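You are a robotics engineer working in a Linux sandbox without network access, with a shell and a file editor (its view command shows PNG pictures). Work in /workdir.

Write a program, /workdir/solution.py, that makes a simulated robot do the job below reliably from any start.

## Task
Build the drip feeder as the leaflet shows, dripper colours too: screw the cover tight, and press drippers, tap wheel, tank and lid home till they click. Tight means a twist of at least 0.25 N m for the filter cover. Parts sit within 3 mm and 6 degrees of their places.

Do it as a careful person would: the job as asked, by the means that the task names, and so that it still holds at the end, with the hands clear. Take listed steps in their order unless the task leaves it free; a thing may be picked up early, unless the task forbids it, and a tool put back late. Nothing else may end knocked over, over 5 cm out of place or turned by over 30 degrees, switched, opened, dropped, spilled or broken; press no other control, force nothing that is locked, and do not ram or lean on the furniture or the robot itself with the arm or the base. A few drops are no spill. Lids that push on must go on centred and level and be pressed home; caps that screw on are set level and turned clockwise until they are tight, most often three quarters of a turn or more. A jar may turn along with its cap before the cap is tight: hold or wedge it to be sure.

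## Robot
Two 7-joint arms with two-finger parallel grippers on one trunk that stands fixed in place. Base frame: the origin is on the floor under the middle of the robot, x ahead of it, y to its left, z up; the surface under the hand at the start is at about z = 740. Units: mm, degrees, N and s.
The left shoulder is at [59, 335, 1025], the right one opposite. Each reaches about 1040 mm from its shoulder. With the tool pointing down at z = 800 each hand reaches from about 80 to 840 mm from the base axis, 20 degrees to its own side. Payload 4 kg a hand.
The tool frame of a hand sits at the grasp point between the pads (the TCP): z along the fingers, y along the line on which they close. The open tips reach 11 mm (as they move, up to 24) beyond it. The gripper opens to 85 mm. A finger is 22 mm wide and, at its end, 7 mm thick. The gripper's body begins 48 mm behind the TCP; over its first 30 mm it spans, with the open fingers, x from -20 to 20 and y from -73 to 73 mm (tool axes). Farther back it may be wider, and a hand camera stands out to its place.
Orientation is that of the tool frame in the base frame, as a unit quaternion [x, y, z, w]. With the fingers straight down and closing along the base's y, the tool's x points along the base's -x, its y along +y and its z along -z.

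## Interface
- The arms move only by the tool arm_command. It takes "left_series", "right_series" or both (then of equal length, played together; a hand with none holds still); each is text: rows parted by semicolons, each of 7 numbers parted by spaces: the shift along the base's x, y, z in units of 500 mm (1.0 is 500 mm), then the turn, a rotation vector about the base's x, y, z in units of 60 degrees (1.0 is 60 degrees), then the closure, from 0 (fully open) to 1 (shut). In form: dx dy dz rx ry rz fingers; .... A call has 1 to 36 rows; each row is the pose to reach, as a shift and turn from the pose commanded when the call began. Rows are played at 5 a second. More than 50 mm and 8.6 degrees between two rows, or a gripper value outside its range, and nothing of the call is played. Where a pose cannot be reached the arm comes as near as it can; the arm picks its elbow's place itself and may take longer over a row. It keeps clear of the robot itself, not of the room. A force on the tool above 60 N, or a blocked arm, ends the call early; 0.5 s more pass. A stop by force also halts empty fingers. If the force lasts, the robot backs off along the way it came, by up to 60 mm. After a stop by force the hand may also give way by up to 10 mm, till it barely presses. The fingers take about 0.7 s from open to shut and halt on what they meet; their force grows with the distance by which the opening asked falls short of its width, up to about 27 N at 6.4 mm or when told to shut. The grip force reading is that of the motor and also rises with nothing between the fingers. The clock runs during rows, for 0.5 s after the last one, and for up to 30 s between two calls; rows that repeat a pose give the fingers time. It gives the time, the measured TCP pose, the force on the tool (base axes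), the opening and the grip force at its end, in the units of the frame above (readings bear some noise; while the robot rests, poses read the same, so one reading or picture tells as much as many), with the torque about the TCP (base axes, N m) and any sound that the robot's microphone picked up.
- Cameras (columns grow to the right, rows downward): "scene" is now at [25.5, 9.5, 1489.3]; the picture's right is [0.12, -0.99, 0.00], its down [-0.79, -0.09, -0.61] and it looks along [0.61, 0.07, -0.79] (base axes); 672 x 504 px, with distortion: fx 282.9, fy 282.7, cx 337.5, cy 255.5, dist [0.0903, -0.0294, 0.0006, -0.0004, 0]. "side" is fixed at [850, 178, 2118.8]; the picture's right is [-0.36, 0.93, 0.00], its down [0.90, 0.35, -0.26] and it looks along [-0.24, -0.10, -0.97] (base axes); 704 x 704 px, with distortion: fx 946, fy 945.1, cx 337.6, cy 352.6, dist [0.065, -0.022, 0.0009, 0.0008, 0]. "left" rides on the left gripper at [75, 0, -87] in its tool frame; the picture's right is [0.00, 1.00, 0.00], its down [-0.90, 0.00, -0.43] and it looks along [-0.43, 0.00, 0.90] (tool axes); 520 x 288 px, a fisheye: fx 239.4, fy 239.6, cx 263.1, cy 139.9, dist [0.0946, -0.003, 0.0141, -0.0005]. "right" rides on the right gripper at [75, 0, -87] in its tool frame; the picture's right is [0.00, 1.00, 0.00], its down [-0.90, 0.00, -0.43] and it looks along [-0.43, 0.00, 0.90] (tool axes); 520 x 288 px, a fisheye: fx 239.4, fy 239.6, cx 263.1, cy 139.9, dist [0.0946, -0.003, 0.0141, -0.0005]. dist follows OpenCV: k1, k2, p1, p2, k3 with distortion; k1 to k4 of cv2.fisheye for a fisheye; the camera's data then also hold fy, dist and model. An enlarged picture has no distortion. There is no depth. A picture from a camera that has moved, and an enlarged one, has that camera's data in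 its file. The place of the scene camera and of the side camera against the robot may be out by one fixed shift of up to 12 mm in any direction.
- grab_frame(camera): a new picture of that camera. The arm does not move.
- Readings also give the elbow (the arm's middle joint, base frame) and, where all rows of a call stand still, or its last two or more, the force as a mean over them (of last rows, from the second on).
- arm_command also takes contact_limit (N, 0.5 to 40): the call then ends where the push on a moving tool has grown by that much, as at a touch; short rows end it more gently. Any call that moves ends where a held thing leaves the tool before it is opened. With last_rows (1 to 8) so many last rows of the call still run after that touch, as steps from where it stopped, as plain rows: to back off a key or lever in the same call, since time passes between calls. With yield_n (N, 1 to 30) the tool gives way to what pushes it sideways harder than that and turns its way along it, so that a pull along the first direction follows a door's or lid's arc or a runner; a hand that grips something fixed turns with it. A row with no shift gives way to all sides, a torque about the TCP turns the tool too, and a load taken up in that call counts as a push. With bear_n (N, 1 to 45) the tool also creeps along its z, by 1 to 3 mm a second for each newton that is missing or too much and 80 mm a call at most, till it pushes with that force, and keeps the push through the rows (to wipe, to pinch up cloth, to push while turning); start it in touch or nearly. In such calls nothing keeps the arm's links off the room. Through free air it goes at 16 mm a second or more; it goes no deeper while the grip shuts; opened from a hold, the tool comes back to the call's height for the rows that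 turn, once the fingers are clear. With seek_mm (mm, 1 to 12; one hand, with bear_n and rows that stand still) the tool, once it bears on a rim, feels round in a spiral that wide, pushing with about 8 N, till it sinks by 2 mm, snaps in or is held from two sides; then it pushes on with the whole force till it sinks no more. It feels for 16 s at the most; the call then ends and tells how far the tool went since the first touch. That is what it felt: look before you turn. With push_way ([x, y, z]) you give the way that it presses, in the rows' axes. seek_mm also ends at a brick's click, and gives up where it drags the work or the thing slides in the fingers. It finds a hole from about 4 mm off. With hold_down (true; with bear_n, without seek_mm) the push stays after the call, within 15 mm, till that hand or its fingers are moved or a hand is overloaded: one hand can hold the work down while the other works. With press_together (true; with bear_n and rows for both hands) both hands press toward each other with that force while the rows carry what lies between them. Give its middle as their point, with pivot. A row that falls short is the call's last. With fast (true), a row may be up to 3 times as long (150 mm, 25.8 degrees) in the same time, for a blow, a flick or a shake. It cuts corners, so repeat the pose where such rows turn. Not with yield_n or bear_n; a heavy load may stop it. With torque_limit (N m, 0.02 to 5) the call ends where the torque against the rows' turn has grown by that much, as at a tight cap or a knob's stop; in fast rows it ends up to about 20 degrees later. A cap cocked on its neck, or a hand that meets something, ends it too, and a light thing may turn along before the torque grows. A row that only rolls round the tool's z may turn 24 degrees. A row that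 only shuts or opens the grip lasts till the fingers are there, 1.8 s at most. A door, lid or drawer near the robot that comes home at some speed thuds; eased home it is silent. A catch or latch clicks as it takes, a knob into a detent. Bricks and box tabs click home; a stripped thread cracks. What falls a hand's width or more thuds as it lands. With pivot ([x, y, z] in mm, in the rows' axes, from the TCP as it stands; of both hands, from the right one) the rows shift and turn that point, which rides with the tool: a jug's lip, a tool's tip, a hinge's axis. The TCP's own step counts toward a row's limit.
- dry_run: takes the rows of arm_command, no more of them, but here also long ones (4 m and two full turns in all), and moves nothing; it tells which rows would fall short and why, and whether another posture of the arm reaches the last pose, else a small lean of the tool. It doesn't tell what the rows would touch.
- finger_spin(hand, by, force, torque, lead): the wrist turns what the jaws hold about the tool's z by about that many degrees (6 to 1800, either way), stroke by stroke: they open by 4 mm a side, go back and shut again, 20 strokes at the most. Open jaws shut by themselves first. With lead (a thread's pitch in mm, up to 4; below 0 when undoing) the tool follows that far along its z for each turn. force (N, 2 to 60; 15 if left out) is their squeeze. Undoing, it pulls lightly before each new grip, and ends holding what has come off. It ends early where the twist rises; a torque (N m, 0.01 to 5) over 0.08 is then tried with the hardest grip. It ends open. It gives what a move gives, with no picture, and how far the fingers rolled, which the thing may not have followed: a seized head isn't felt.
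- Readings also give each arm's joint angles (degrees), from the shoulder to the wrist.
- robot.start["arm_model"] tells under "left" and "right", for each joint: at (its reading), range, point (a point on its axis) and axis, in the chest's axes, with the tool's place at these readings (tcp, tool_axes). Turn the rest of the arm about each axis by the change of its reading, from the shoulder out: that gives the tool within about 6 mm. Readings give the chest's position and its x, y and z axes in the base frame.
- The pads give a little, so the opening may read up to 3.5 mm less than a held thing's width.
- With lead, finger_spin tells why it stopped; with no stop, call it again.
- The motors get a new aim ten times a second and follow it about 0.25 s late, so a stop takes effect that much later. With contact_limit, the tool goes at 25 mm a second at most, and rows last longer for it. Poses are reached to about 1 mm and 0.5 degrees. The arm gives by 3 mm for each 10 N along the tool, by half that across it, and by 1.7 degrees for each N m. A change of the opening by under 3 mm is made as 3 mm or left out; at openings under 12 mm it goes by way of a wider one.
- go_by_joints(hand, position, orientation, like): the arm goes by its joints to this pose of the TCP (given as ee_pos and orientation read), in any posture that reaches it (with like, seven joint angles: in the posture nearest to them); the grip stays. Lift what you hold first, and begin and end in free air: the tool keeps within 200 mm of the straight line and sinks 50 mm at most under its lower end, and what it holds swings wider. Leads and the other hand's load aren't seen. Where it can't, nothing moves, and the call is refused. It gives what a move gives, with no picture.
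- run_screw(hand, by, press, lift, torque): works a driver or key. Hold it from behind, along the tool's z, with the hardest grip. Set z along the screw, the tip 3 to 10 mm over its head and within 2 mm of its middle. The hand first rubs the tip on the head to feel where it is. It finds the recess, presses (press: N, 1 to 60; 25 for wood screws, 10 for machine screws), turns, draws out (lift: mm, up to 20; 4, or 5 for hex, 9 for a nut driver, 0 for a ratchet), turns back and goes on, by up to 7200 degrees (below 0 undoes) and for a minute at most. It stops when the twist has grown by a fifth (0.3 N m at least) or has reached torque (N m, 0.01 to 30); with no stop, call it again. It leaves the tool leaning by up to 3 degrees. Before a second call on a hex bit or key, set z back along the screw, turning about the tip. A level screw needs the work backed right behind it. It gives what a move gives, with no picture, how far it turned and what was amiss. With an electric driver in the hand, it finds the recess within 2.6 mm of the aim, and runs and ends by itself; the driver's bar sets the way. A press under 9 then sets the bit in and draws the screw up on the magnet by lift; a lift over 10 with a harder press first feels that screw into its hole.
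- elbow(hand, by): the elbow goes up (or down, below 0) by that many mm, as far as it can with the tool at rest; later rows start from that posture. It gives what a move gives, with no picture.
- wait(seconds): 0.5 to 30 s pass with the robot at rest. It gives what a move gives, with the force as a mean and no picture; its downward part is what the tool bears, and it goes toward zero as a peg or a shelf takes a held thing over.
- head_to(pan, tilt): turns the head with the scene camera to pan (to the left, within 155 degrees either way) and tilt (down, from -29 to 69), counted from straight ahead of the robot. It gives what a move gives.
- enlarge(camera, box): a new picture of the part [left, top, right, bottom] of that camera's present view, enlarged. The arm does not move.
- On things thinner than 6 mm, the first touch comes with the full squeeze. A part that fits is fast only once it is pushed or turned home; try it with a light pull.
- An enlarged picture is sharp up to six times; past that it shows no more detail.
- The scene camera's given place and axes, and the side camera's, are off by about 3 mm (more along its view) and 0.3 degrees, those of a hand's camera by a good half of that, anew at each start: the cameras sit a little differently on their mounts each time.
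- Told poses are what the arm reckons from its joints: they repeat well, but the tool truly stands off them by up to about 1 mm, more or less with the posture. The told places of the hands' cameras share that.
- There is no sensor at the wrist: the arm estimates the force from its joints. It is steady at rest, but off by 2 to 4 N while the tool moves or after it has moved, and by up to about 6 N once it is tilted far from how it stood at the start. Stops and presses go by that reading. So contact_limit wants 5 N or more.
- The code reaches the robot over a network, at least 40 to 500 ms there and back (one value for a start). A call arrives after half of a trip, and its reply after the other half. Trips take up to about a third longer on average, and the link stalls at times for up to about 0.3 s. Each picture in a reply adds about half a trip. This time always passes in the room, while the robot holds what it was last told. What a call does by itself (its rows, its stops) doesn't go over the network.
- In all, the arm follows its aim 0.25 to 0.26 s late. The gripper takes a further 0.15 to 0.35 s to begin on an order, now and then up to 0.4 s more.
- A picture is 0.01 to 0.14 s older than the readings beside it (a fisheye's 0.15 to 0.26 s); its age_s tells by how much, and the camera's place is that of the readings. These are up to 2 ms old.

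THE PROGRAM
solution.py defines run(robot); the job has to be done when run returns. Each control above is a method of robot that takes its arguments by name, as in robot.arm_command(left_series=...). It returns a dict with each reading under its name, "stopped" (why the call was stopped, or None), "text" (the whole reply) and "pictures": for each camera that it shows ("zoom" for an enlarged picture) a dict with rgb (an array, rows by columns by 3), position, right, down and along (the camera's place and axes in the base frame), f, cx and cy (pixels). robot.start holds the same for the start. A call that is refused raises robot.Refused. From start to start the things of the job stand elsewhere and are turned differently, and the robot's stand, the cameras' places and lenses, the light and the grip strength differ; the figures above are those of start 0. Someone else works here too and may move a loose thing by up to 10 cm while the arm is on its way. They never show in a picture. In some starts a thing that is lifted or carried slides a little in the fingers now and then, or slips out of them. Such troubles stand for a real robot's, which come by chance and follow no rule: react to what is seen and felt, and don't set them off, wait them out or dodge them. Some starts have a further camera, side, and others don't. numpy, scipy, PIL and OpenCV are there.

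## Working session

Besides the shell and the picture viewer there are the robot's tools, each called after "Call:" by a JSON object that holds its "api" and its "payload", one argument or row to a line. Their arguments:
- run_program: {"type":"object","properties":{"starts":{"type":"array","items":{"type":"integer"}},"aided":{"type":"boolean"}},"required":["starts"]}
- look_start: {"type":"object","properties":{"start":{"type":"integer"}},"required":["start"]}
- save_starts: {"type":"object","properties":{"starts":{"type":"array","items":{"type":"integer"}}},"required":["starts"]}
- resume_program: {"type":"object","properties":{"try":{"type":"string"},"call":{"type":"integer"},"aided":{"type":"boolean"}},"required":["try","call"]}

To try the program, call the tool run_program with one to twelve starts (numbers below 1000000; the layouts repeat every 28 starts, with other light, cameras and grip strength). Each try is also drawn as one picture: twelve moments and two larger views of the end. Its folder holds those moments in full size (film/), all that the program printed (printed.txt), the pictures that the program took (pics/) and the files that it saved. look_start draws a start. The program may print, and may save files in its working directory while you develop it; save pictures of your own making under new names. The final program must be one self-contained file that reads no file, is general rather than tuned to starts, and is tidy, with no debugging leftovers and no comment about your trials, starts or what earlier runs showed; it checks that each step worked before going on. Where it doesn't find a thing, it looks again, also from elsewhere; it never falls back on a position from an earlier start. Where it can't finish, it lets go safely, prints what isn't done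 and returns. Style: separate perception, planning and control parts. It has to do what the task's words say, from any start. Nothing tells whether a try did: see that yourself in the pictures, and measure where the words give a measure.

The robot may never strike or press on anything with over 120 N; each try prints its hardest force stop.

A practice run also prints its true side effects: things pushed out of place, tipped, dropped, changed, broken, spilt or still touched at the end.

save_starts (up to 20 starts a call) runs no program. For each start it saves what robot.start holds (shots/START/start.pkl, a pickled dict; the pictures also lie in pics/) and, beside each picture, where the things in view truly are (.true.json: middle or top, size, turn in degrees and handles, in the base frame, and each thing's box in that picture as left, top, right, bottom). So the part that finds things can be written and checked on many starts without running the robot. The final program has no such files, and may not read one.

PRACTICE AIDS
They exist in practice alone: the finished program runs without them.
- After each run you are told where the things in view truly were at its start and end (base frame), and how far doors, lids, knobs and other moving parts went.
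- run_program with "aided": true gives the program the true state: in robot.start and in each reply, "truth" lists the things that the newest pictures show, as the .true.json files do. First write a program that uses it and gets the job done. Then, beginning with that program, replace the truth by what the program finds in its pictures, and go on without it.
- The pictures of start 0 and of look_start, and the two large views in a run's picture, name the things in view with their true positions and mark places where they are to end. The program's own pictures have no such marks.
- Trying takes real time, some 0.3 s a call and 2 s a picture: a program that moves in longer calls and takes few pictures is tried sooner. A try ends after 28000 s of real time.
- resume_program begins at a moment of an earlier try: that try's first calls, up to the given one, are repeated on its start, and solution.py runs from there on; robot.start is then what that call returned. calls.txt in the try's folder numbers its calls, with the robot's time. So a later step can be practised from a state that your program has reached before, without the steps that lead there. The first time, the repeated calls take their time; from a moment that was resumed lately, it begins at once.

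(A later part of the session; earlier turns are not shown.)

```bash
cd /workdir && cat src/f_control.py src/g_cell.py
```

```text
# ----------------------------------------------------------------------------------------
# Control: the link to the robot, the cameras and the motions of one arm
# ----------------------------------------------------------------------------------------

class Trouble(Exception):
    """A step that did not work and may be tried again."""


class Link:
    """Calls the robot and keeps its newest readings."""

    def __init__(self, robot):
        self.robot = robot
        self.readings = dict(robot.start)
        self.clicks = 0

    def call(self, name, **arguments):
        try:
            reply = getattr(self.robot, name)(**arguments)
        except self.robot.Refused as refusal:
            raise Trouble(f"{name} was refused: {refusal}") from refusal
        self.readings.update(reply)
        self.clicks += bool(re.search(r"^heard:.*(snap|click)", reply["text"], re.MULTILINE))
        return reply


class Camera:
    """Takes enlarged pictures. `correction` is how far it truly sits from its told place on its carrier."""

    def __init__(self, link, name, picture, carrier):
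        self.link, self.name, self.carrier = link, name, carrier
        self.whole = View.of(picture)
        self.mount = carrier().inverse() @ self.whole.frame
        self.fisheye, self.distortion = picture.get("model") == "fisheye", picture.get("dist", (0, 0))[:2]
        self.correction = np.zeros(3)

    def pixels(self, points):
        """Where points show in the whole, distorted picture."""
        local = (self.carrier() @ self.mount).to_local(points)
        radius = norm(local[..., :2])[..., None] + 1e-9
        spread = np.arctan2(radius, local[..., 2:])
        spread = spread if self.fisheye else np.tan(np.minimum(spread, 0.95))
        bent = spread * (1 + self.distortion[0] * spread ** 2 + self.distortion[1] * spread ** 4)
        return self.whole.middle + self.whole.focal * bent * local[..., :2] / radius

    def enlarge(self, middle, half):
        half = half * min(1, *((self.whole.size / 2 - 0.1) / half))
        middle = np.clip(middle, half + 0.05, self.whole.size - half - 0.05)
        reply = self.link.call("enlarge", camera=self.name, box=np.r_[middle - half, middle + half].tolist())
        view = View.of(reply["pictures"]["zoom"])
        view.frame = view.frame.shifted(self.carrier().R @ self.correction)
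        return view

    def look(self, points):
        """A square picture that just holds these points."""
        pixels = self.pixels(points)
        return self.enlarge((pixels.min(0) + pixels.max(0)) / 2, np.full(2, max(*np.ptp(pixels, axis=0), 48) / 2))

    def scan(self, points, columns=3, rows=2):
        """A large picture of these points, put together from tiles."""
        pixels = np.clip(self.pixels(points), 0, self.whole.size)
        low, high = pixels.min(0), pixels.max(0)
        half = self.whole.size * (0.53 * (high - low) / (columns, rows) / self.whole.size).max()
        step = (high - low) / (columns, rows)
        return View.mosaic([self.enlarge(low + (vec(column, row) + 0.5) * step, half)
                            for row in range(rows) for column in range(columns)])


class Arm:
    """One arm with its gripper and its camera."""

    FULL_OPENING = 85.2
    MOST_ROWS = 34   # of a call's 36, two are kept for coming to rest

    def __init__(self, link, name):
        self.link, self.name = link, name
        chest = Frame(vec(*link.readings["chest position"]), np.array(link.readings["chest axes"]).T)
        self.model = ArmModel(link.readings["arm_model"][name], chest)
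        self.camera = Camera(link, name, link.robot.start["pictures"][name], lambda: self.tool)
        self.asked_opening = self.FULL_OPENING
        self.load = None   # the part in the fingers, in the tool frame

    def reading(self, key):
        return np.array(self.link.readings[f"{self.name}_{key}"], float)

    @property
    def tool(self):
        return Frame(self.reading("ee_pos"), Rotation.from_quat(self.reading("orientation")).as_matrix())

    @property
    def joints(self):
        return self.reading("joint angles")

    @property
    def opening(self):
        return float(self.reading("opening"))

    @property
    def gripper(self):
        return Gripper(self.tool, self.opening)

    @property
    def holding(self):
        return self.load is not None and self.opening > self.asked_opening + 1

    @property
    def held(self):
        return self.load.moved(self.tool)

    def series(self, poses):
        """The rows that lead through these poses, as the argument of a call."""
        tool, closure = self.tool, 1 - self.asked_opening / self.FULL_OPENING
        rows = [(*(pose.p - tool.p) / 500, *rotvec(pose.R @ tool.R.T) / 60, closure) for pose in poses]
        return {f"{self.name}_series": ";".join(" ".join(f"{v:.6f}" for v in row) for row in rows)}

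    def one_call(self, poses):
        """As many of the poses as one call can hold: its turns count from its start, up to half a turn."""
        angles = turn_between(np.array([pose.R for pose in poses[:self.MOST_ROWS]]), self.tool.R)
        return poses[:np.argmax(np.r_[angles > 165, True])]

    def can_play(self, poses):
        return "fall short" not in self.link.call("dry_run", **self.series(self.one_call(poses)))["text"]

    def play(self, poses, **options):
        """One call. A stop is trouble unless the options ask for one; then it is told."""
        stopped = self.link.call("arm_command", **self.series(poses), **options)["stopped"]
        if stopped and not options:
            raise Trouble(f"the {self.name} arm was {stopped}")
        if self.load is not None and not self.holding:
            raise Trouble(f"the {self.load.name} is not in the fingers")
        return bool(stopped)

    def move(self, target, step=25.0, **options):
        """Go straight to a pose, `step` mm a row, easing out at the end."""
        shift, spin = target.p - self.tool.p, rotvec(target.R @ self.tool.R.T)
        count = int(np.clip(np.ceil(max(norm(shift) / step, norm(spin) / 6)), 1, self.MOST_ROWS))
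        shares = np.r_[np.arange(1, count) / count, 1 - 0.3 / count, 1]
        return self.play([Frame(self.tool.p + s * shift, turns(s * spin) @ self.tool.R) for s in shares], **options)

    def shift(self, by, step=25.0, **options):
        return self.move(self.tool.shifted(by), step, **options)

    def press(self, force, **options):
        self.play([self.tool] * 8, bear_n=force, push_way=[0, 0, -1], **options)

    def set_fingers(self, opening):
        self.asked_opening = float(np.clip(opening, 0, self.FULL_OPENING))
        self.play([self.tool] * 3)

    def release(self, opening):
        self.load = None
        self.set_fingers(opening)

    def spin(self, degrees, torque, pitch):
        """Turn a cap clockwise; tells how far the fingers rolled and whether the twist rose to `torque`."""
        text = self.link.call("finger_spin", hand=self.name, by=degrees, force=60, torque=torque, lead=pitch)["text"]
        self.asked_opening = self.opening
        rolled = re.search(r"fingers rolled: (-?[\d.]+)", text)
        return float(rolled[1]) if rolled else 0.0, "rose to the torque asked for" in text


# ----------------------------------------------------------------------------------------
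# Control: moving about the table and looking at it
# ----------------------------------------------------------------------------------------

SURVEY_CORNERS = np.array([(380, -760, TABLE_Z), (380, 760, TABLE_Z), (170, 0, TABLE_Z), (1060, 0, 1010)])
CUBE = np.vstack([np.eye(3), -np.eye(3)])


class Workcell:
    """Both arms and the head, and what they have found out about the table."""

    def __init__(self, robot):
        self.link = Link(robot)
        self.arms = [Arm(self.link, name) for name in ("left", "right")]
        self.head = None
        self.world = None
        self.doubted = []   # parts that a close look did not find where they were thought to be

    def path_planner(self, arm):
        spheres = [Gripper.spheres(arm.opening), part_spheres(arm.load) if arm.load else Gripper.finger_spheres(arm.asked_opening)]
        solids = obstacles(self.world, arm.model) + self.world.heaps if self.world else []
        return PathPlanner(arm.model, solids, np.vstack(spheres), GENTLE if arm.load else BRISK)

    def travel(self, arm, goal):
        """Bring a hand to a pose by a clear way."""
        planner, rest = self.path_planner(arm), []
        for _ in range(8):
            routes = itertools.chain([rest] if rest else [], planner.routes(arm.joints, arm.tool, goal))
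            rows = next(filter(arm.can_play, itertools.islice(routes, 12)), None)
            if rows is None:
                break
            batch = arm.one_call(rows)
            arm.play(batch + 2 * batch[-1:])
            rest = rows[len(batch):]
            if not rest and arm.tool.is_near(goal, 4, 3):
                return
        raise Trouble(f"the {arm.name} hand finds no clear way")

    def withdraw(self, arm):
        arm.shift(self.path_planner(arm).way_out(arm.joints, arm.tool), 12)

    def park(self, arm):
        place = parking_place(arm.model.side)
        if norm(arm.tool.p - place) > 20:
            goals = [Frame(place, tool_axes(yaw)) for yaw in AZIMUTHS]
            rated = [arm.model.best_posture(goal, arm.joints) for goal in goals]
            self.travel(arm, goals[np.argmin([cost + np.abs(joints - arm.joints).max() / 100 for joints, cost in rated])])

    def make_room(self, working=None):
        """Park the arms that are not the working one."""
        for arm in self.arms:
            if arm is not working:
                self.park(arm)

    def visit(self, arm, pose, opening):
        self.make_room(arm)
        arm.asked_opening = opening
        self.travel(arm, pose)

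    def calibrate(self, arm):
        """Find out where a hand's camera truly sits, against one background or another."""
        for place in (parking_place(arm.model.side), vec(450, 250 * arm.model.side, 1000)):
            arm.asked_opening = 60
            self.travel(arm, Frame(place, arm.tool.R))
            view = arm.camera.look(arm.tool.to_world([(0, -45, 0), (0, 45, 0), (0, 0, 20)]))
            error = find_camera_error(view, arm.gripper)
            if error is not None:
                arm.camera.correction = error
                return

    def overview(self, pan):
        """A large picture of the whole table from the head."""
        self.make_room()
        self.link.call("head_to", pan=pan, tilt=50)
        picture = self.link.call("grab_frame", camera="scene")["pictures"]["scene"]
        self.head = Camera(self.link, "scene", picture, lambda: Frame(np.zeros(3), np.eye(3)))
        return self.head.scan(SURVEY_CORNERS, 4, 2)

    def get_bearings(self):
        """Find the fixtures, what the leaflet asks for, and the parts."""
        self.world = None
        for arm in self.arms:
            self.calibrate(arm)
        for pan in (0, 15, -15):
            view = self.overview(pan)
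            world = find_fixtures(view)
            if min(world.board.score, world.feeder.score, world.leaflet.score) > LEAST_SCORE:
                break
        else:
            raise Trouble("the board, the feeder's base or the leaflet is not to be seen")
        self.world, rough = world, world.feeder
        self.locate_feeder()
        self.head.correction = world.feeder.centre - rough.centre
        motion = Frame(self.head.correction, np.eye(3))
        view.frame, world.leaflet = motion @ view.frame, world.leaflet.moved(motion)
        world.board = Board(Frame(vec(*motion.to_world(world.board.centre)[:2], BOARD_Z), world.board.frame.R))
        colours = self.read_leaflet(view)
        world.seats = [Part(shape, COLOURS.get(shape) or colours[i], world.feeder.frame.to_world(place), UP)
                       for shape, fitting in FITTINGS.items() for i, place in enumerate(fitting.places)]
        world.loose = find_loose(view, world, world.missing(), False)
        world.heaps = find_heaps(view, world)
        self.sweep()

    def locate_feeder(self):
        """Measure the place of the feeder's base from close by."""
        world, rough = self.world, self.world.feeder
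        rise = max([200] + [part.centre[2] + part.shape.half + 80 - BOARD_Z for part in world.built])
        for arm in self.arms[::-1]:
            self.visit(arm, Frame(vec(*rough.centre[:2] - (20, 0), BOARD_Z + rise), tool_axes(180)), Arm.FULL_OPENING)
            view = arm.camera.look(rough.solids()[0].corners())
            feeder = find_fixture(view, Feeder, vec(*rough.centre[:2], BOARD_Z), 1)
            if feeder.score > 0.45:
                world.move_feeder(feeder)
                return
        raise Trouble("the feeder's base is not to be made out")

    def read_leaflet(self, view):
        """The dripper colours: from the overview, from a closer picture or with a hand's camera."""
        leaflet, arm = self.world.leaflet, self.arms[1]
        panel = leaflet.sheet.to_world([(0, 0, 0), (0, -leaflet.WIDTH / 2, 0), (0, -leaflet.WIDTH / 4, leaflet.LENGTH / 3)])
        colours = read_colour_order(view, leaflet)
        if colours is None:
            self.make_room()
            colours = read_colour_order(self.head.look(panel), leaflet)
        if colours is None:
            self.visit(arm, Frame(panel.mean(0) + (-170, 0, 170), tool_axes(180, -10)), Arm.FULL_OPENING)
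            colours = read_colour_order(arm.camera.look(panel), leaflet)
        if colours is None:
            raise Trouble("the leaflet's dripper colours are not to be read")
        return colours

    def survey(self):
        """Look at the whole table again."""
        self.make_room()
        world, view = self.world, self.head.scan(SURVEY_CORNERS, 4, 2)
        feeder = find_fixture(view, Feeder, world.feeder.centre, 2)
        moved = feeder.score > LEAST_SCORE and not feeder.frame.is_near(world.feeder.frame, 5, 2)
        if moved:
            world.move_feeder(feeder)
        world.take_in(find_loose(view, world, [seat.kind for seat in world.seats], hidden_by(view, solids_of(self.doubted))))
        world.heaps = find_heaps(view, world)
        if moved:
            self.locate_feeder()
        self.sweep()

    def sweep(self):
        """Look for the missing parts with the hands' cameras, from one place after another."""
        world = self.world
        for (x, yaw), arm, y in itertools.product(((470, 180), (640, 0), (370, 0)), self.arms, (130, 480)):
            if not world.missing():
                return
            place = vec(x, y * arm.model.side, 1030)
            self.visit(arm, Frame(place, tool_axes(yaw)), Arm.FULL_OPENING)
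            view = arm.camera.scan(arm.tool.to_world((-30, 0, 290) + CUBE * (220, 300, 0)), 2, 2)
            world.loose += find_loose(view, world, world.missing(), hidden_by(view, arm.gripper.solids() + solids_of(world.loose), 3))

    def look_again(self, arm, part):
        """A loose part as a hand's camera finds it now."""
        view = arm.camera.look(part.centre + (part.shape.half + part.shape.radius + 15) * CUBE)
        self.world.forget(part)
        found = find_again(view, self.world, part, arm.gripper)
        if found is None:
            self.doubted.append(part)
            raise Trouble(f"the {part.name} is not where it was")
        self.world.loose.append(found)
        return found

    def look_at_load(self, arm, strict=True):
        view = arm.camera.look(arm.held.centre + (arm.load.shape.size + 8) * CUBE)
        part = fit_held(view, arm.gripper, arm.held)
        if part is not None:
            arm.load = part.moved(arm.tool.inverse())
        elif strict:
            raise Trouble(f"the {arm.load.name} is not to be made out in the fingers")

    def track_feeder(self, arm, point):
        """The feeder's base is loose and creeps: find it anew, as this arm reckons it, most truly around a point."""
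        blockers, found = arm.gripper.solids() + solids_of(self.world.loose + ([arm.held] if arm.load else [])), False
        for span, slack in ((150, 12), (65, 2)):
            feeder = fit_feeder(arm.camera.look(point + span * CUBE), self.world, point, blockers, slack)
            if feeder is not None:
                self.world.move_feeder(feeder)
                found = True
        if not found:
            raise Trouble("the feeder is not where it was")

    def look_at_seat(self, arm, seat):
        """Where the middle of the held part is to go. The seal follows the screen, which has some play."""
        self.track_feeder(arm, seat.at(-seat.shape.half))
        if seat.shape is not SEAL:
            return seat.centre
        screen = self.world.built[-1]
        blockers = arm.gripper.solids() + arm.held.solids() + self.world.feeder.solids()
        screen = fit_upright(arm.camera.look(seat.centre + 40 * CUBE), screen, blockers) or screen
        return vec(*screen.centre[:2], seat.centre[2])

    def inspect(self, arm, seat, rise=0.0):
        """Look aslant at a part that was let go, `rise` over its seat. Gives it as it sits, and whether that is right."""
        self.travel(arm, plan_inspection(self.world, arm, seat.at(seat.shape.half + rise)))
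        self.track_feeder(arm, seat.centre)
        wanted = replace(seat, centre=seat.centre + rise * UP)
        view = arm.camera.look(wanted.centre + (seat.shape.size + 15) * CUBE)
        blockers = arm.gripper.solids() + self.world.floors()
        part = fit_seated(view, wanted, blockers)
        if part is None:
            return wanted, False
        if norm(cross(part.centre - wanted.centre, unit(part.centre - view.eye))) > 2.7 or angle_between(part.axis, UP) > 5.5:
            return part, False
        return fit_upright(view, wanted, blockers) or wanted, True
```

```bash
cd /workdir && cat src/h_task.py tmp/dev.py mk.sh tmp/sum.sh
```

```text
# ----------------------------------------------------------------------------------------
# Control: building the feeder
# ----------------------------------------------------------------------------------------

class Builder:
    """Takes the leaflet's steps one by one, checks each, and starts a step afresh after trouble."""

    MOST_ROUNDS, MOST_SETBACKS = 80, 16
    PUSHES = (12, 18, 25, 34)   # forces (N) that are tried in turn till a part clicks
    PITCH = 3.0                 # of the cover's thread
    MOST_TURN = 1700.0          # degrees by which it is turned in one go
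    SNUG, TIGHT = 0.4, 0.6      # twists (N m) that end its run down and its last pull

    def __init__(self, robot):
        self.cell = Workcell(robot)
        self.ready = False      # the table has been measured
        self.upset = False      # something went wrong, and the table has to be looked at again
        self.on_thread = False  # the cover rests on its thread and has yet to be screwed down
        self.threaded = 0.0     # how far it has been turned
        self.patience = 0       # how often a part was shifted since one was last built in
        self.planned = []       # the tool poses of the attempt under way

    @property
    def world(self):
        return self.cell.world

    def undone(self):
        return [seat.name for seat in self.world.seats] if self.ready else ["all of the feeder"]

    def fetch(self, grasp):
        """Look at a part from close by and pick it up. Gives the grasp as made, or None if it no longer suits."""
        arm = grasp.arm
        self.cell.visit(arm, grasp.standoff, grasp.opening)
        planner = GraspPlanner(self.world, arm, self.cell.look_again(arm, grasp.part), close=True)
        grasp = (planner.fitting if grasp.seat else planner.shifting)(grasp.cost + 2.5)
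        if grasp is None or not grasp.standoff.is_near(arm.tool, 30, 25):
            return None
        arm.asked_opening = grasp.opening
        arm.move(grasp.standoff)
        arm.move(grasp.tool.shifted(-30 * grasp.tool.R[:, 2]))
        if arm.move(grasp.tool, 5, contact_limit=8) and norm(arm.tool.p - grasp.tool.p) > 3:
            arm.move(grasp.standoff)
            raise Trouble(f"the fingers met something on their way to the {grasp.part.name}")
        arm.set_fingers(grasp.width - 5 if FITTINGS[grasp.part.shape].soft else 0)
        if arm.opening < arm.asked_opening + 1:
            arm.move(grasp.standoff)
            raise Trouble(f"the fingers missed the {grasp.part.name}")
        self.world.forget(grasp.part)
        arm.load = grasp.part.moved(arm.tool.inverse())
        if grasp.seat:
            arm.load.centre[1] = 0
        arm.shift(50 * UP, 15)
        return grasp

    def lay_down(self, arm, goal):
        self.cell.travel(arm, goal.shifted(HOVER * UP))
        arm.move(goal, 5, contact_limit=6)
        part = arm.held
        self.world.loose.append(part)
        arm.release(arm.opening + 16)
        self.cell.withdraw(arm)
        self.cell.look_again(arm, part)

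    def line_up(self, arm, seat):
        """Bring the held part just over its mate. Gives the tool pose that would put it home."""
        entry = FITTINGS[seat.shape].entry
        for _ in range(4):
            self.cell.look_at_load(arm)
            part, target = arm.held, self.cell.look_at_seat(arm, seat)
            home = arm.tool.turned(align(part.axis, UP), part.centre).shifted(target - part.centre)
            above = home.shifted((entry + 7) * UP)
            settled = arm.tool.is_near(above, 2, 4)
            if not arm.tool.is_near(home.shifted((arm.tool.p - home.p) * UP), 5, 10):
                home = GraspPlanner(self.world, arm, part, close=True).seating(home, replace(seat, centre=target))
                if home is None:
                    raise Trouble(f"the {part.name} has slid too far in the fingers")
                self.cell.travel(arm, home.shifted((entry + HOVER) * UP))
            else:
                arm.move(above, 8)
                if settled:
                    return home
        raise Trouble(f"the {seat.name} does not come to rest over its place")

    def insert(self, arm, home, fitting):
        """Lower the held part into its seat and press it home if it is to click. Tells whether it got there."""
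        def deep():
            return (arm.tool.p - home.p)[2] < fitting.thread + 3.5

        clicks = self.cell.link.clicks
        arm.move(home.shifted((fitting.thread - (6 if fitting.clicks else 2)) * UP), 2.5, contact_limit=6)
        if not deep() and not fitting.soft:
            arm.press(self.PUSHES[0], seek_mm=4)
        for force in self.PUSHES:
            if fitting.clicks and self.cell.link.clicks == clicks and (arm.tool.p - home.p)[2] < 6:
                arm.press(force)
        return self.cell.link.clicks > clicks if fitting.clicks else deep()

    def install(self, grasp):
        arm, seat, fitting = grasp.arm, grasp.seat, FITTINGS[grasp.seat.shape]
        hover = (fitting.entry + HOVER) * UP
        self.cell.travel(arm, grasp.goal.shifted(hover))
        for _ in range(3):
            home = self.line_up(arm, seat)
            if self.insert(arm, home, fitting):
                break
            arm.move(home.shifted(hover), 8)
        else:
            raise Trouble(f"the {seat.name} does not go home")
        part = replace(seat, centre=seat.centre + fitting.thread * UP, spoke=arm.held.spoke)
        if fitting.clicks:
            self.tick_off(seat, part)
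        else:
            self.world.loose.append(part)
        arm.release(grasp.width + 2 * FINGER_ROOM)
        self.cell.withdraw(arm)
        if not fitting.clicks:
            part = self.check_seated(arm, seat, fitting.thread)
            self.on_thread = bool(fitting.thread)
            if not self.on_thread:
                self.tick_off(seat, part)

    def check_seated(self, arm, seat, rise):
        """The part that was let go at this seat, as it sits there. It counts as loose until it is ticked off."""
        part, right = self.cell.inspect(arm, seat, rise)
        self.world.loose = [other for other in self.world.loose if other.shape is not seat.shape] + [part]
        if not right:
            raise Trouble(f"the {seat.name} does not sit right")
        return part

    def tick_off(self, seat, part):
        self.world.forget(part)
        self.world.seats.remove(seat)
        self.world.built.append(part)
        self.patience, self.cell.doubted, self.world.shunned = 0, [], []

    def screw_cover(self):
        """Screw the cover down. If it jams on the way, it is undone again, to be set on afresh."""
        seat = self.world.seats[0]
        plan = plan_screwing(self.world, self.cell.arms, seat.at(FITTINGS[COVER].thread))
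        if plan is None:
            raise Trouble("no hand reaches the filter cover from above")
        arm, before, there = plan
        self.planned, place = [before, there], seat.centre
        self.cell.visit(arm, before, 2 * COVER.radius + 18)
        self.cell.track_feeder(arm, seat.centre)
        before, there = before.shifted(seat.centre - place), there.shifted(seat.centre - place)
        if arm.move(there, 5, contact_limit=8) and norm(arm.tool.p - there.p) > 3:
            arm.move(before)
            raise Trouble("the fingers met something on their way to the filter cover")
        tight, turned = False, 0.0
        while not tight and turned < self.MOST_TURN - 10:
            rolled, snug = arm.spin(self.MOST_TURN - turned, self.SNUG, self.PITCH)
            tight, turned = snug and rolled < 10, turned + max(rolled, 30)
            if snug:
                arm.spin(20, self.TIGHT, self.PITCH)
        self.threaded += turned
        if tight and self.threaded < 180 * FITTINGS[COVER].thread / self.PITCH:
            arm.spin(-self.threaded - 90, 1.0, -self.PITCH)
            arm.release(2 * COVER.radius + 18)
            self.on_thread, self.threaded = False, 0.0
        arm.move(before, 12)
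        if not tight or not self.on_thread:
            raise Trouble("the filter cover does not screw down tight")
        self.tick_off(seat, self.check_seated(arm, seat, 0.0))
        self.on_thread = False

    def put_aside(self, arm):
        """Lay down in the open whatever a hand still holds."""
        if arm.load:
            self.cell.link.call("wait", seconds=1)
        if arm.holding:
            self.cell.look_at_load(arm, strict=False)
            goal, _ = GraspPlanner(self.world, arm, arm.held).laying(arm.tool, arm.joints, arm.opening)
            if goal is None:
                raise Trouble(f"there is no room to lay the {arm.load.name} down")
            self.planned = [goal]
            self.lay_down(arm, goal)
        arm.load = None

    def advance(self):
        """Do the next thing that is to be done."""
        self.planned = []
        if not self.ready:
            self.cell.get_bearings()
            self.ready, self.upset = True, False
        if self.upset:
            for arm in self.cell.arms:
                self.put_aside(arm)
            self.cell.survey()
            self.upset = False
        if self.on_thread:
            self.screw_cover()
            return
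        grasp = plan_next_grasp(self.world, self.cell.arms, self.patience)
        if grasp is None:
            raise Trouble(f"the {self.world.seats[0].name} is not found, or not within reach")
        self.planned = [grasp.tool, grasp.goal]
        grasp = self.fetch(grasp)
        if grasp and grasp.seat:
            self.install(grasp)
        elif grasp:
            self.patience += 1
            self.lay_down(grasp.arm, grasp.goal)
        else:
            self.world.shunned += self.planned[:1]

    def let_go(self, arm):
        """Free a hand for good: its load is lowered till it touches, and the hand is parked."""
        if arm.holding:
            arm.shift((TABLE_Z - arm.held.centre[2]) * UP, 5, contact_limit=6)
            self.world.loose.append(arm.held)
            arm.release(arm.opening + 16)
            self.cell.withdraw(arm)
        arm.load = None
        self.cell.park(arm)

    def build(self):
        setbacks = 0
        for _ in range(self.MOST_ROUNDS):
            if not self.undone() or setbacks >= self.MOST_SETBACKS:
                break
            try:
                self.advance()
            except Trouble as trouble:
                print(f"Setback: {trouble}.")
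                setbacks, self.upset = setbacks + 1, True
                if self.ready:
                    self.world.shunned += self.planned
        for step, arm in itertools.product((self.put_aside, self.let_go), self.cell.arms):
            try:
                step(arm)
            except Trouble as trouble:
                print(f"While clearing the hands: {trouble}.")
        print(f"Not done: {', '.join(self.undone())}." if self.undone() else "The drip feeder is built.")


def run(robot):
    Builder(robot).build()

# ---- dev helpers
import builtins,json,time,pickle,traceback
_log=open('log.txt','w')
np.set_printoptions(precision=1,suppress=True,linewidth=200)
def note(*a): builtins.print(*[round(x,2) if isinstance(x,float) else x for x in a],file=_log,flush=True)
def print(*a):
    note('PRINT',*a)
    if not a[0].startswith('Setback'): builtins.print(*a)
_S=dict(n=0,calls=0,link=None,views=[])
_call=Link.call
def _dev_call(self,name,**k):
    _S['link']=self; _S['calls']+=1
    try: r=_call(self,name,**k)
    except Trouble as e: note('  REFUSED',e); raise
    if name in('enlarge','grab_frame','head_to'): return r
    if name=='dry_run':
        if 'fall short' in r['text']: note('  dry',r['text'][:300].replace('\n',' '))
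        return r
    hands=[h for h in('left','right') if h+'_series' in k or k.get('hand')==h]
    extra=[l for l in r['text'].split('\n') if l.strip() and not l.startswith(('left_','right_','chest','head','time','left j','right j','truth'))]
    opts={a:b for a,b in k.items() if not a.endswith('series') and a not in('hand','position','orientation','like')}
    for h in hands or ['right']:
        rows=k[h+'_series'].count(';')+1 if h+'_series' in k else name
        note(f"  #{_S['calls']} t{r['time']:.0f} {h[0]} {rows}",*[f'{a}={b}' for a,b in opts.items()],'p',vec(*r[h+'_ee_pos']),'F',vec(*r[h+'_wrist_force']),'Tz',r[h+'_torque'][2],'o',r[h+'_opening'],'g',r[h+'_grasp_force'],*(['STOP',r['stopped']] if r['stopped'] else []),*extra)
    return r
Link.call=_dev_call
def _save(view,tag,things=(),blockers=(),**data):
    n=_S['n']; _S['n']+=1
    im=np.clip((view.rgb[:,:,::-1]/255.)**.8*255,0,255).astype(np.uint8).copy()
    for t in things:
        if t is None: continue
        for p in view.project(unhidden(*t.outline(view.eye),view.eye,blockers)[0]): cv2.circle(im,tuple(np.round(p*16).astype(int)),14,(255,0,255),-1,cv2.LINE_AA,4)
    cv2.putText(im,f'{n} {tag}',(4,22),0,.75,(0,255,255),2)
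    cv2.imwrite(f'd{n:03d}.jpg',im)
    def plain(x):
        if isinstance(x,Part): return ('Part',x.shape.name,x.colour,x.centre,x.axis,x.spoke,x.score)
        if isinstance(x,Gripper): return ('Gripper',x.tool.p,x.tool.R,x.opening)
        if isinstance(x,Fixture): return (type(x).__name__,x.frame.p,x.frame.R,x.score)
        if isinstance(x,World): return ('World',plain(x.board),plain(x.feeder),plain(x.leaflet),[(h.origin,h.cell,h.outline_distance.astype(np.float32)) for h in x.heaps],plain(x.loose),plain(x.built),x.table)
        if isinstance(x,list): return [plain(y) for y in x]
        if isinstance(x,Shape): return ('Shape',x.name)
        return x
    pickle.dump(dict(tag=tag,png=cv2.imencode('.png',view.rgb)[1],p=view.frame.p,R=view.frame.R,focal=view.focal,middle=view.middle,truth=_S['link'].readings.get('truth'),**{k:plain(x) for k,x in data.items()}),open(f'd{n:03d}.pkl','wb'))
    return n
def _true(part):
    T=[t for t in _S['link'].readings.get('truth') or [] if t['name']==part.name]
    if not T: return ''
    t=min(T,key=lambda t:norm(part.centre-t['centre'])); return f"err {part.centre-t['centre']} tilt {t['tilt']}/{angle_between(part.axis,UP):.0f}"
def _hook(name,after):
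    owner,_,attr=name.rpartition('.')
    if (attr not in globals()) if not owner else not hasattr(globals()[owner],attr): return
    f=getattr(globals()[owner],attr) if owner else globals()[attr]
    def g(*a,**k):
        t=time.process_time(); r=f(*a,**k); after(r,time.process_time()-t,*a,**k); return r
    setattr(globals()[owner],attr,g) if owner else globals().__setitem__(attr,g)
def _h(r,t,view,world,part,gripper):
    n=_save(view,'again',[r],gripper.solids(),world=world,part=part,gripper=gripper)
    note(f' d{n} again',part.name,*(('moved',r.centre-part.centre,'ax',r.axis.round(2).tolist(),'s',r.score,_true(r)) if r else ('NONE',_true(part))))
_hook('find_again',_h)
def _h(r,t,view,gripper,part):
    n=_save(view,'held',[r],gripper.solids(),part=part,gripper=gripper)
    note(f' d{n} held',*(('slid',(r.centre-part.centre)@gripper.tool.R,'swung',rotvec(align(part.axis,r.axis))@gripper.tool.R,'s',r.score,_true(r)) if r else ('NONE',_true(part))))
_hook('fit_held',_h)
def _h(r,t,view,world,wanted,hidden):
    n=_save(view,'survey',r,world=world,wanted=[(s.name,c) for s,c in wanted])
    note(f' d{n} survey {len(r)}/{len(wanted)} {t:.0f}s',[round(p.score*100) for p in r])
_hook('find_loose',_h)
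def _h(g,t,*a):
    if g is None: return note('== NO GRASP',f'{t:.1f}s')
    note(f'== {g.part.name} {"fit" if g.seat else "SHIFT"} {g.arm.name} c{g.cost:.1f} at',g.part.centre,'ax',g.part.axis@g.tool.R,'mid',g.tool.to_local(g.part.centre),'open',g.opening,'z',g.tool.R[:,2],'gz',g.goal.R[:,2],f'{t:.1f}s')
_hook('plan_next_grasp',_h)
_hook('find_fixtures',lambda r,t,v: note('fixtures',r.board.score,r.feeder.score,r.leaflet.score,r.table.round().tolist()))
_hook('read_colour_order',lambda r,t,*a: note('colours',r))
_hook('Workcell.get_bearings',lambda r,t,b: note('prepared head',b.head.correction,'feeder',b.world.feeder.centre,b.world.feeder.score,'board',b.world.board.centre,'cams',*[a.camera.correction for a in b.arms]))
_fe=fit_edges
def fit_edges(*a,**k):
    r=_S['fit']=_fe(*a,**k); return r
def _h(r,t,view,world,point,blockers,slack):
    f=_S['fit']; n=_save(view,'mate',[f.thing],blockers,world=world,point=point,gripper=_S['arm'].gripper,held=[_S['arm'].held] if _S['arm'].load else [])
    note(f' d{n} mate',r and (f.thing.centre-point,round(float(rotvec(r.frame.R@world.feeder.frame.R.T)[2]),1)),'hit',round(f.hit),'sup',f.support)
_hook('fit_feeder',_h)
def _h(r,t,view,part,blockers):
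    f=_S['fit']; n=_save(view,'upright',[f.thing],blockers,part=part,gripper=_S['arm'].gripper)
    note(f' d{n} upright',part.name,r and r.centre-part.centre,'hit',round(f.hit),'sup',f.support,_true(f.thing))
_hook('fit_upright',_h)
def _h(r,t,view,part,blockers):
    n=_save(view,'seated',[r],blockers,part=part,gripper=_S['arm'].gripper)
    note(f' d{n} seated',part.name,*((r.centre-part.centre,'lean',angle_between(r.axis,UP),_true(r)) if r else ('NONE',_true(part))))
_hook('fit_seated',_h)
_play=Arm.play
def _dev_play(self,*a,**k): _S['arm']=self; return _play(self,*a,**k)
Arm.play=_dev_play
_hook('Builder.insert',lambda r,t,b,arm,home,f: note(' inserted',r,arm.tool.p-home.p))
_wp=PathPlanner.waypoints
def _dev_wp(self,*a): note('  WAYPOINTS'); return _wp(self,*a)
PathPlanner.waypoints=_dev_wp
_run=run
def run(robot):
    try: _run(robot)
    except Exception: note(traceback.format_exc()); builtins.print('DEV CRASH')
    note('END cpu',time.process_time(),'t',_S['link'].readings['time'],'calls',_S['calls'])
#!/bin/bash
cd /workdir; if [ "$1" = final ]; then cat src/*.py > solution.py; else cat src/*.py tmp/dev.py $1 > solution.py; fi; python3 -c "import ast;ast.parse(open('solution.py').read())"; python3 -m pyflakes solution.py 2>/dev/null
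#!/bin/bash
# sum.sh run-number : one-line-per-event digest
for d in /workdir/runs/$1_start*; do echo "--- $(basename $d) $(tail -1 $d/log.txt)"; python3 - $d/log.txt <<'P'
import sys,re
out=[]
for l in open(sys.argv[1]):
    m=re.match(r'== (\w+) (\w+) (fit|SHIFT) (\w)\w+ c([\d.]+)',l)
    if m: out.append(f"| {m[1][0]+m[2][:4]}{'~'*(m[3]!='fit')}{m[4].upper()}{float(m[5]):.0f}")
    elif 'seek_mm' in l: out.append('SEEK'+('!' if 'snap' in l else ''))
    elif 'bear_n' in l and 'snap' in l: out.append('p'+re.search(r'bear_n=(\d+)',l)[1])
    elif 'snap' in l: out.append('p0')
    elif 'heard' in l: out.append('HEARD '+l.split('heard:')[1].strip()[:30])
    elif l.startswith(' inserted False'): out.append('FAILINS')
    elif l.startswith('PRINT') and 'is built' not in l: out.append('['+l[6:].strip().replace('Setback: ','').replace('the commanded pose is now the measured one','')[:110]+']')
    elif 'Traceback' in l or 'REFUSED' in l: out.append(l.strip()[:100])
    elif 'survey' in l and (m:=re.search(r'survey (\d+)/(\d+)',l)) and m[1]!=m[2]: out.append(f'S{m[1]}/{m[2]}')
    elif ' mate None' in l: out.append('m-')
print(' '.join(out)[:1500])
P
done
```

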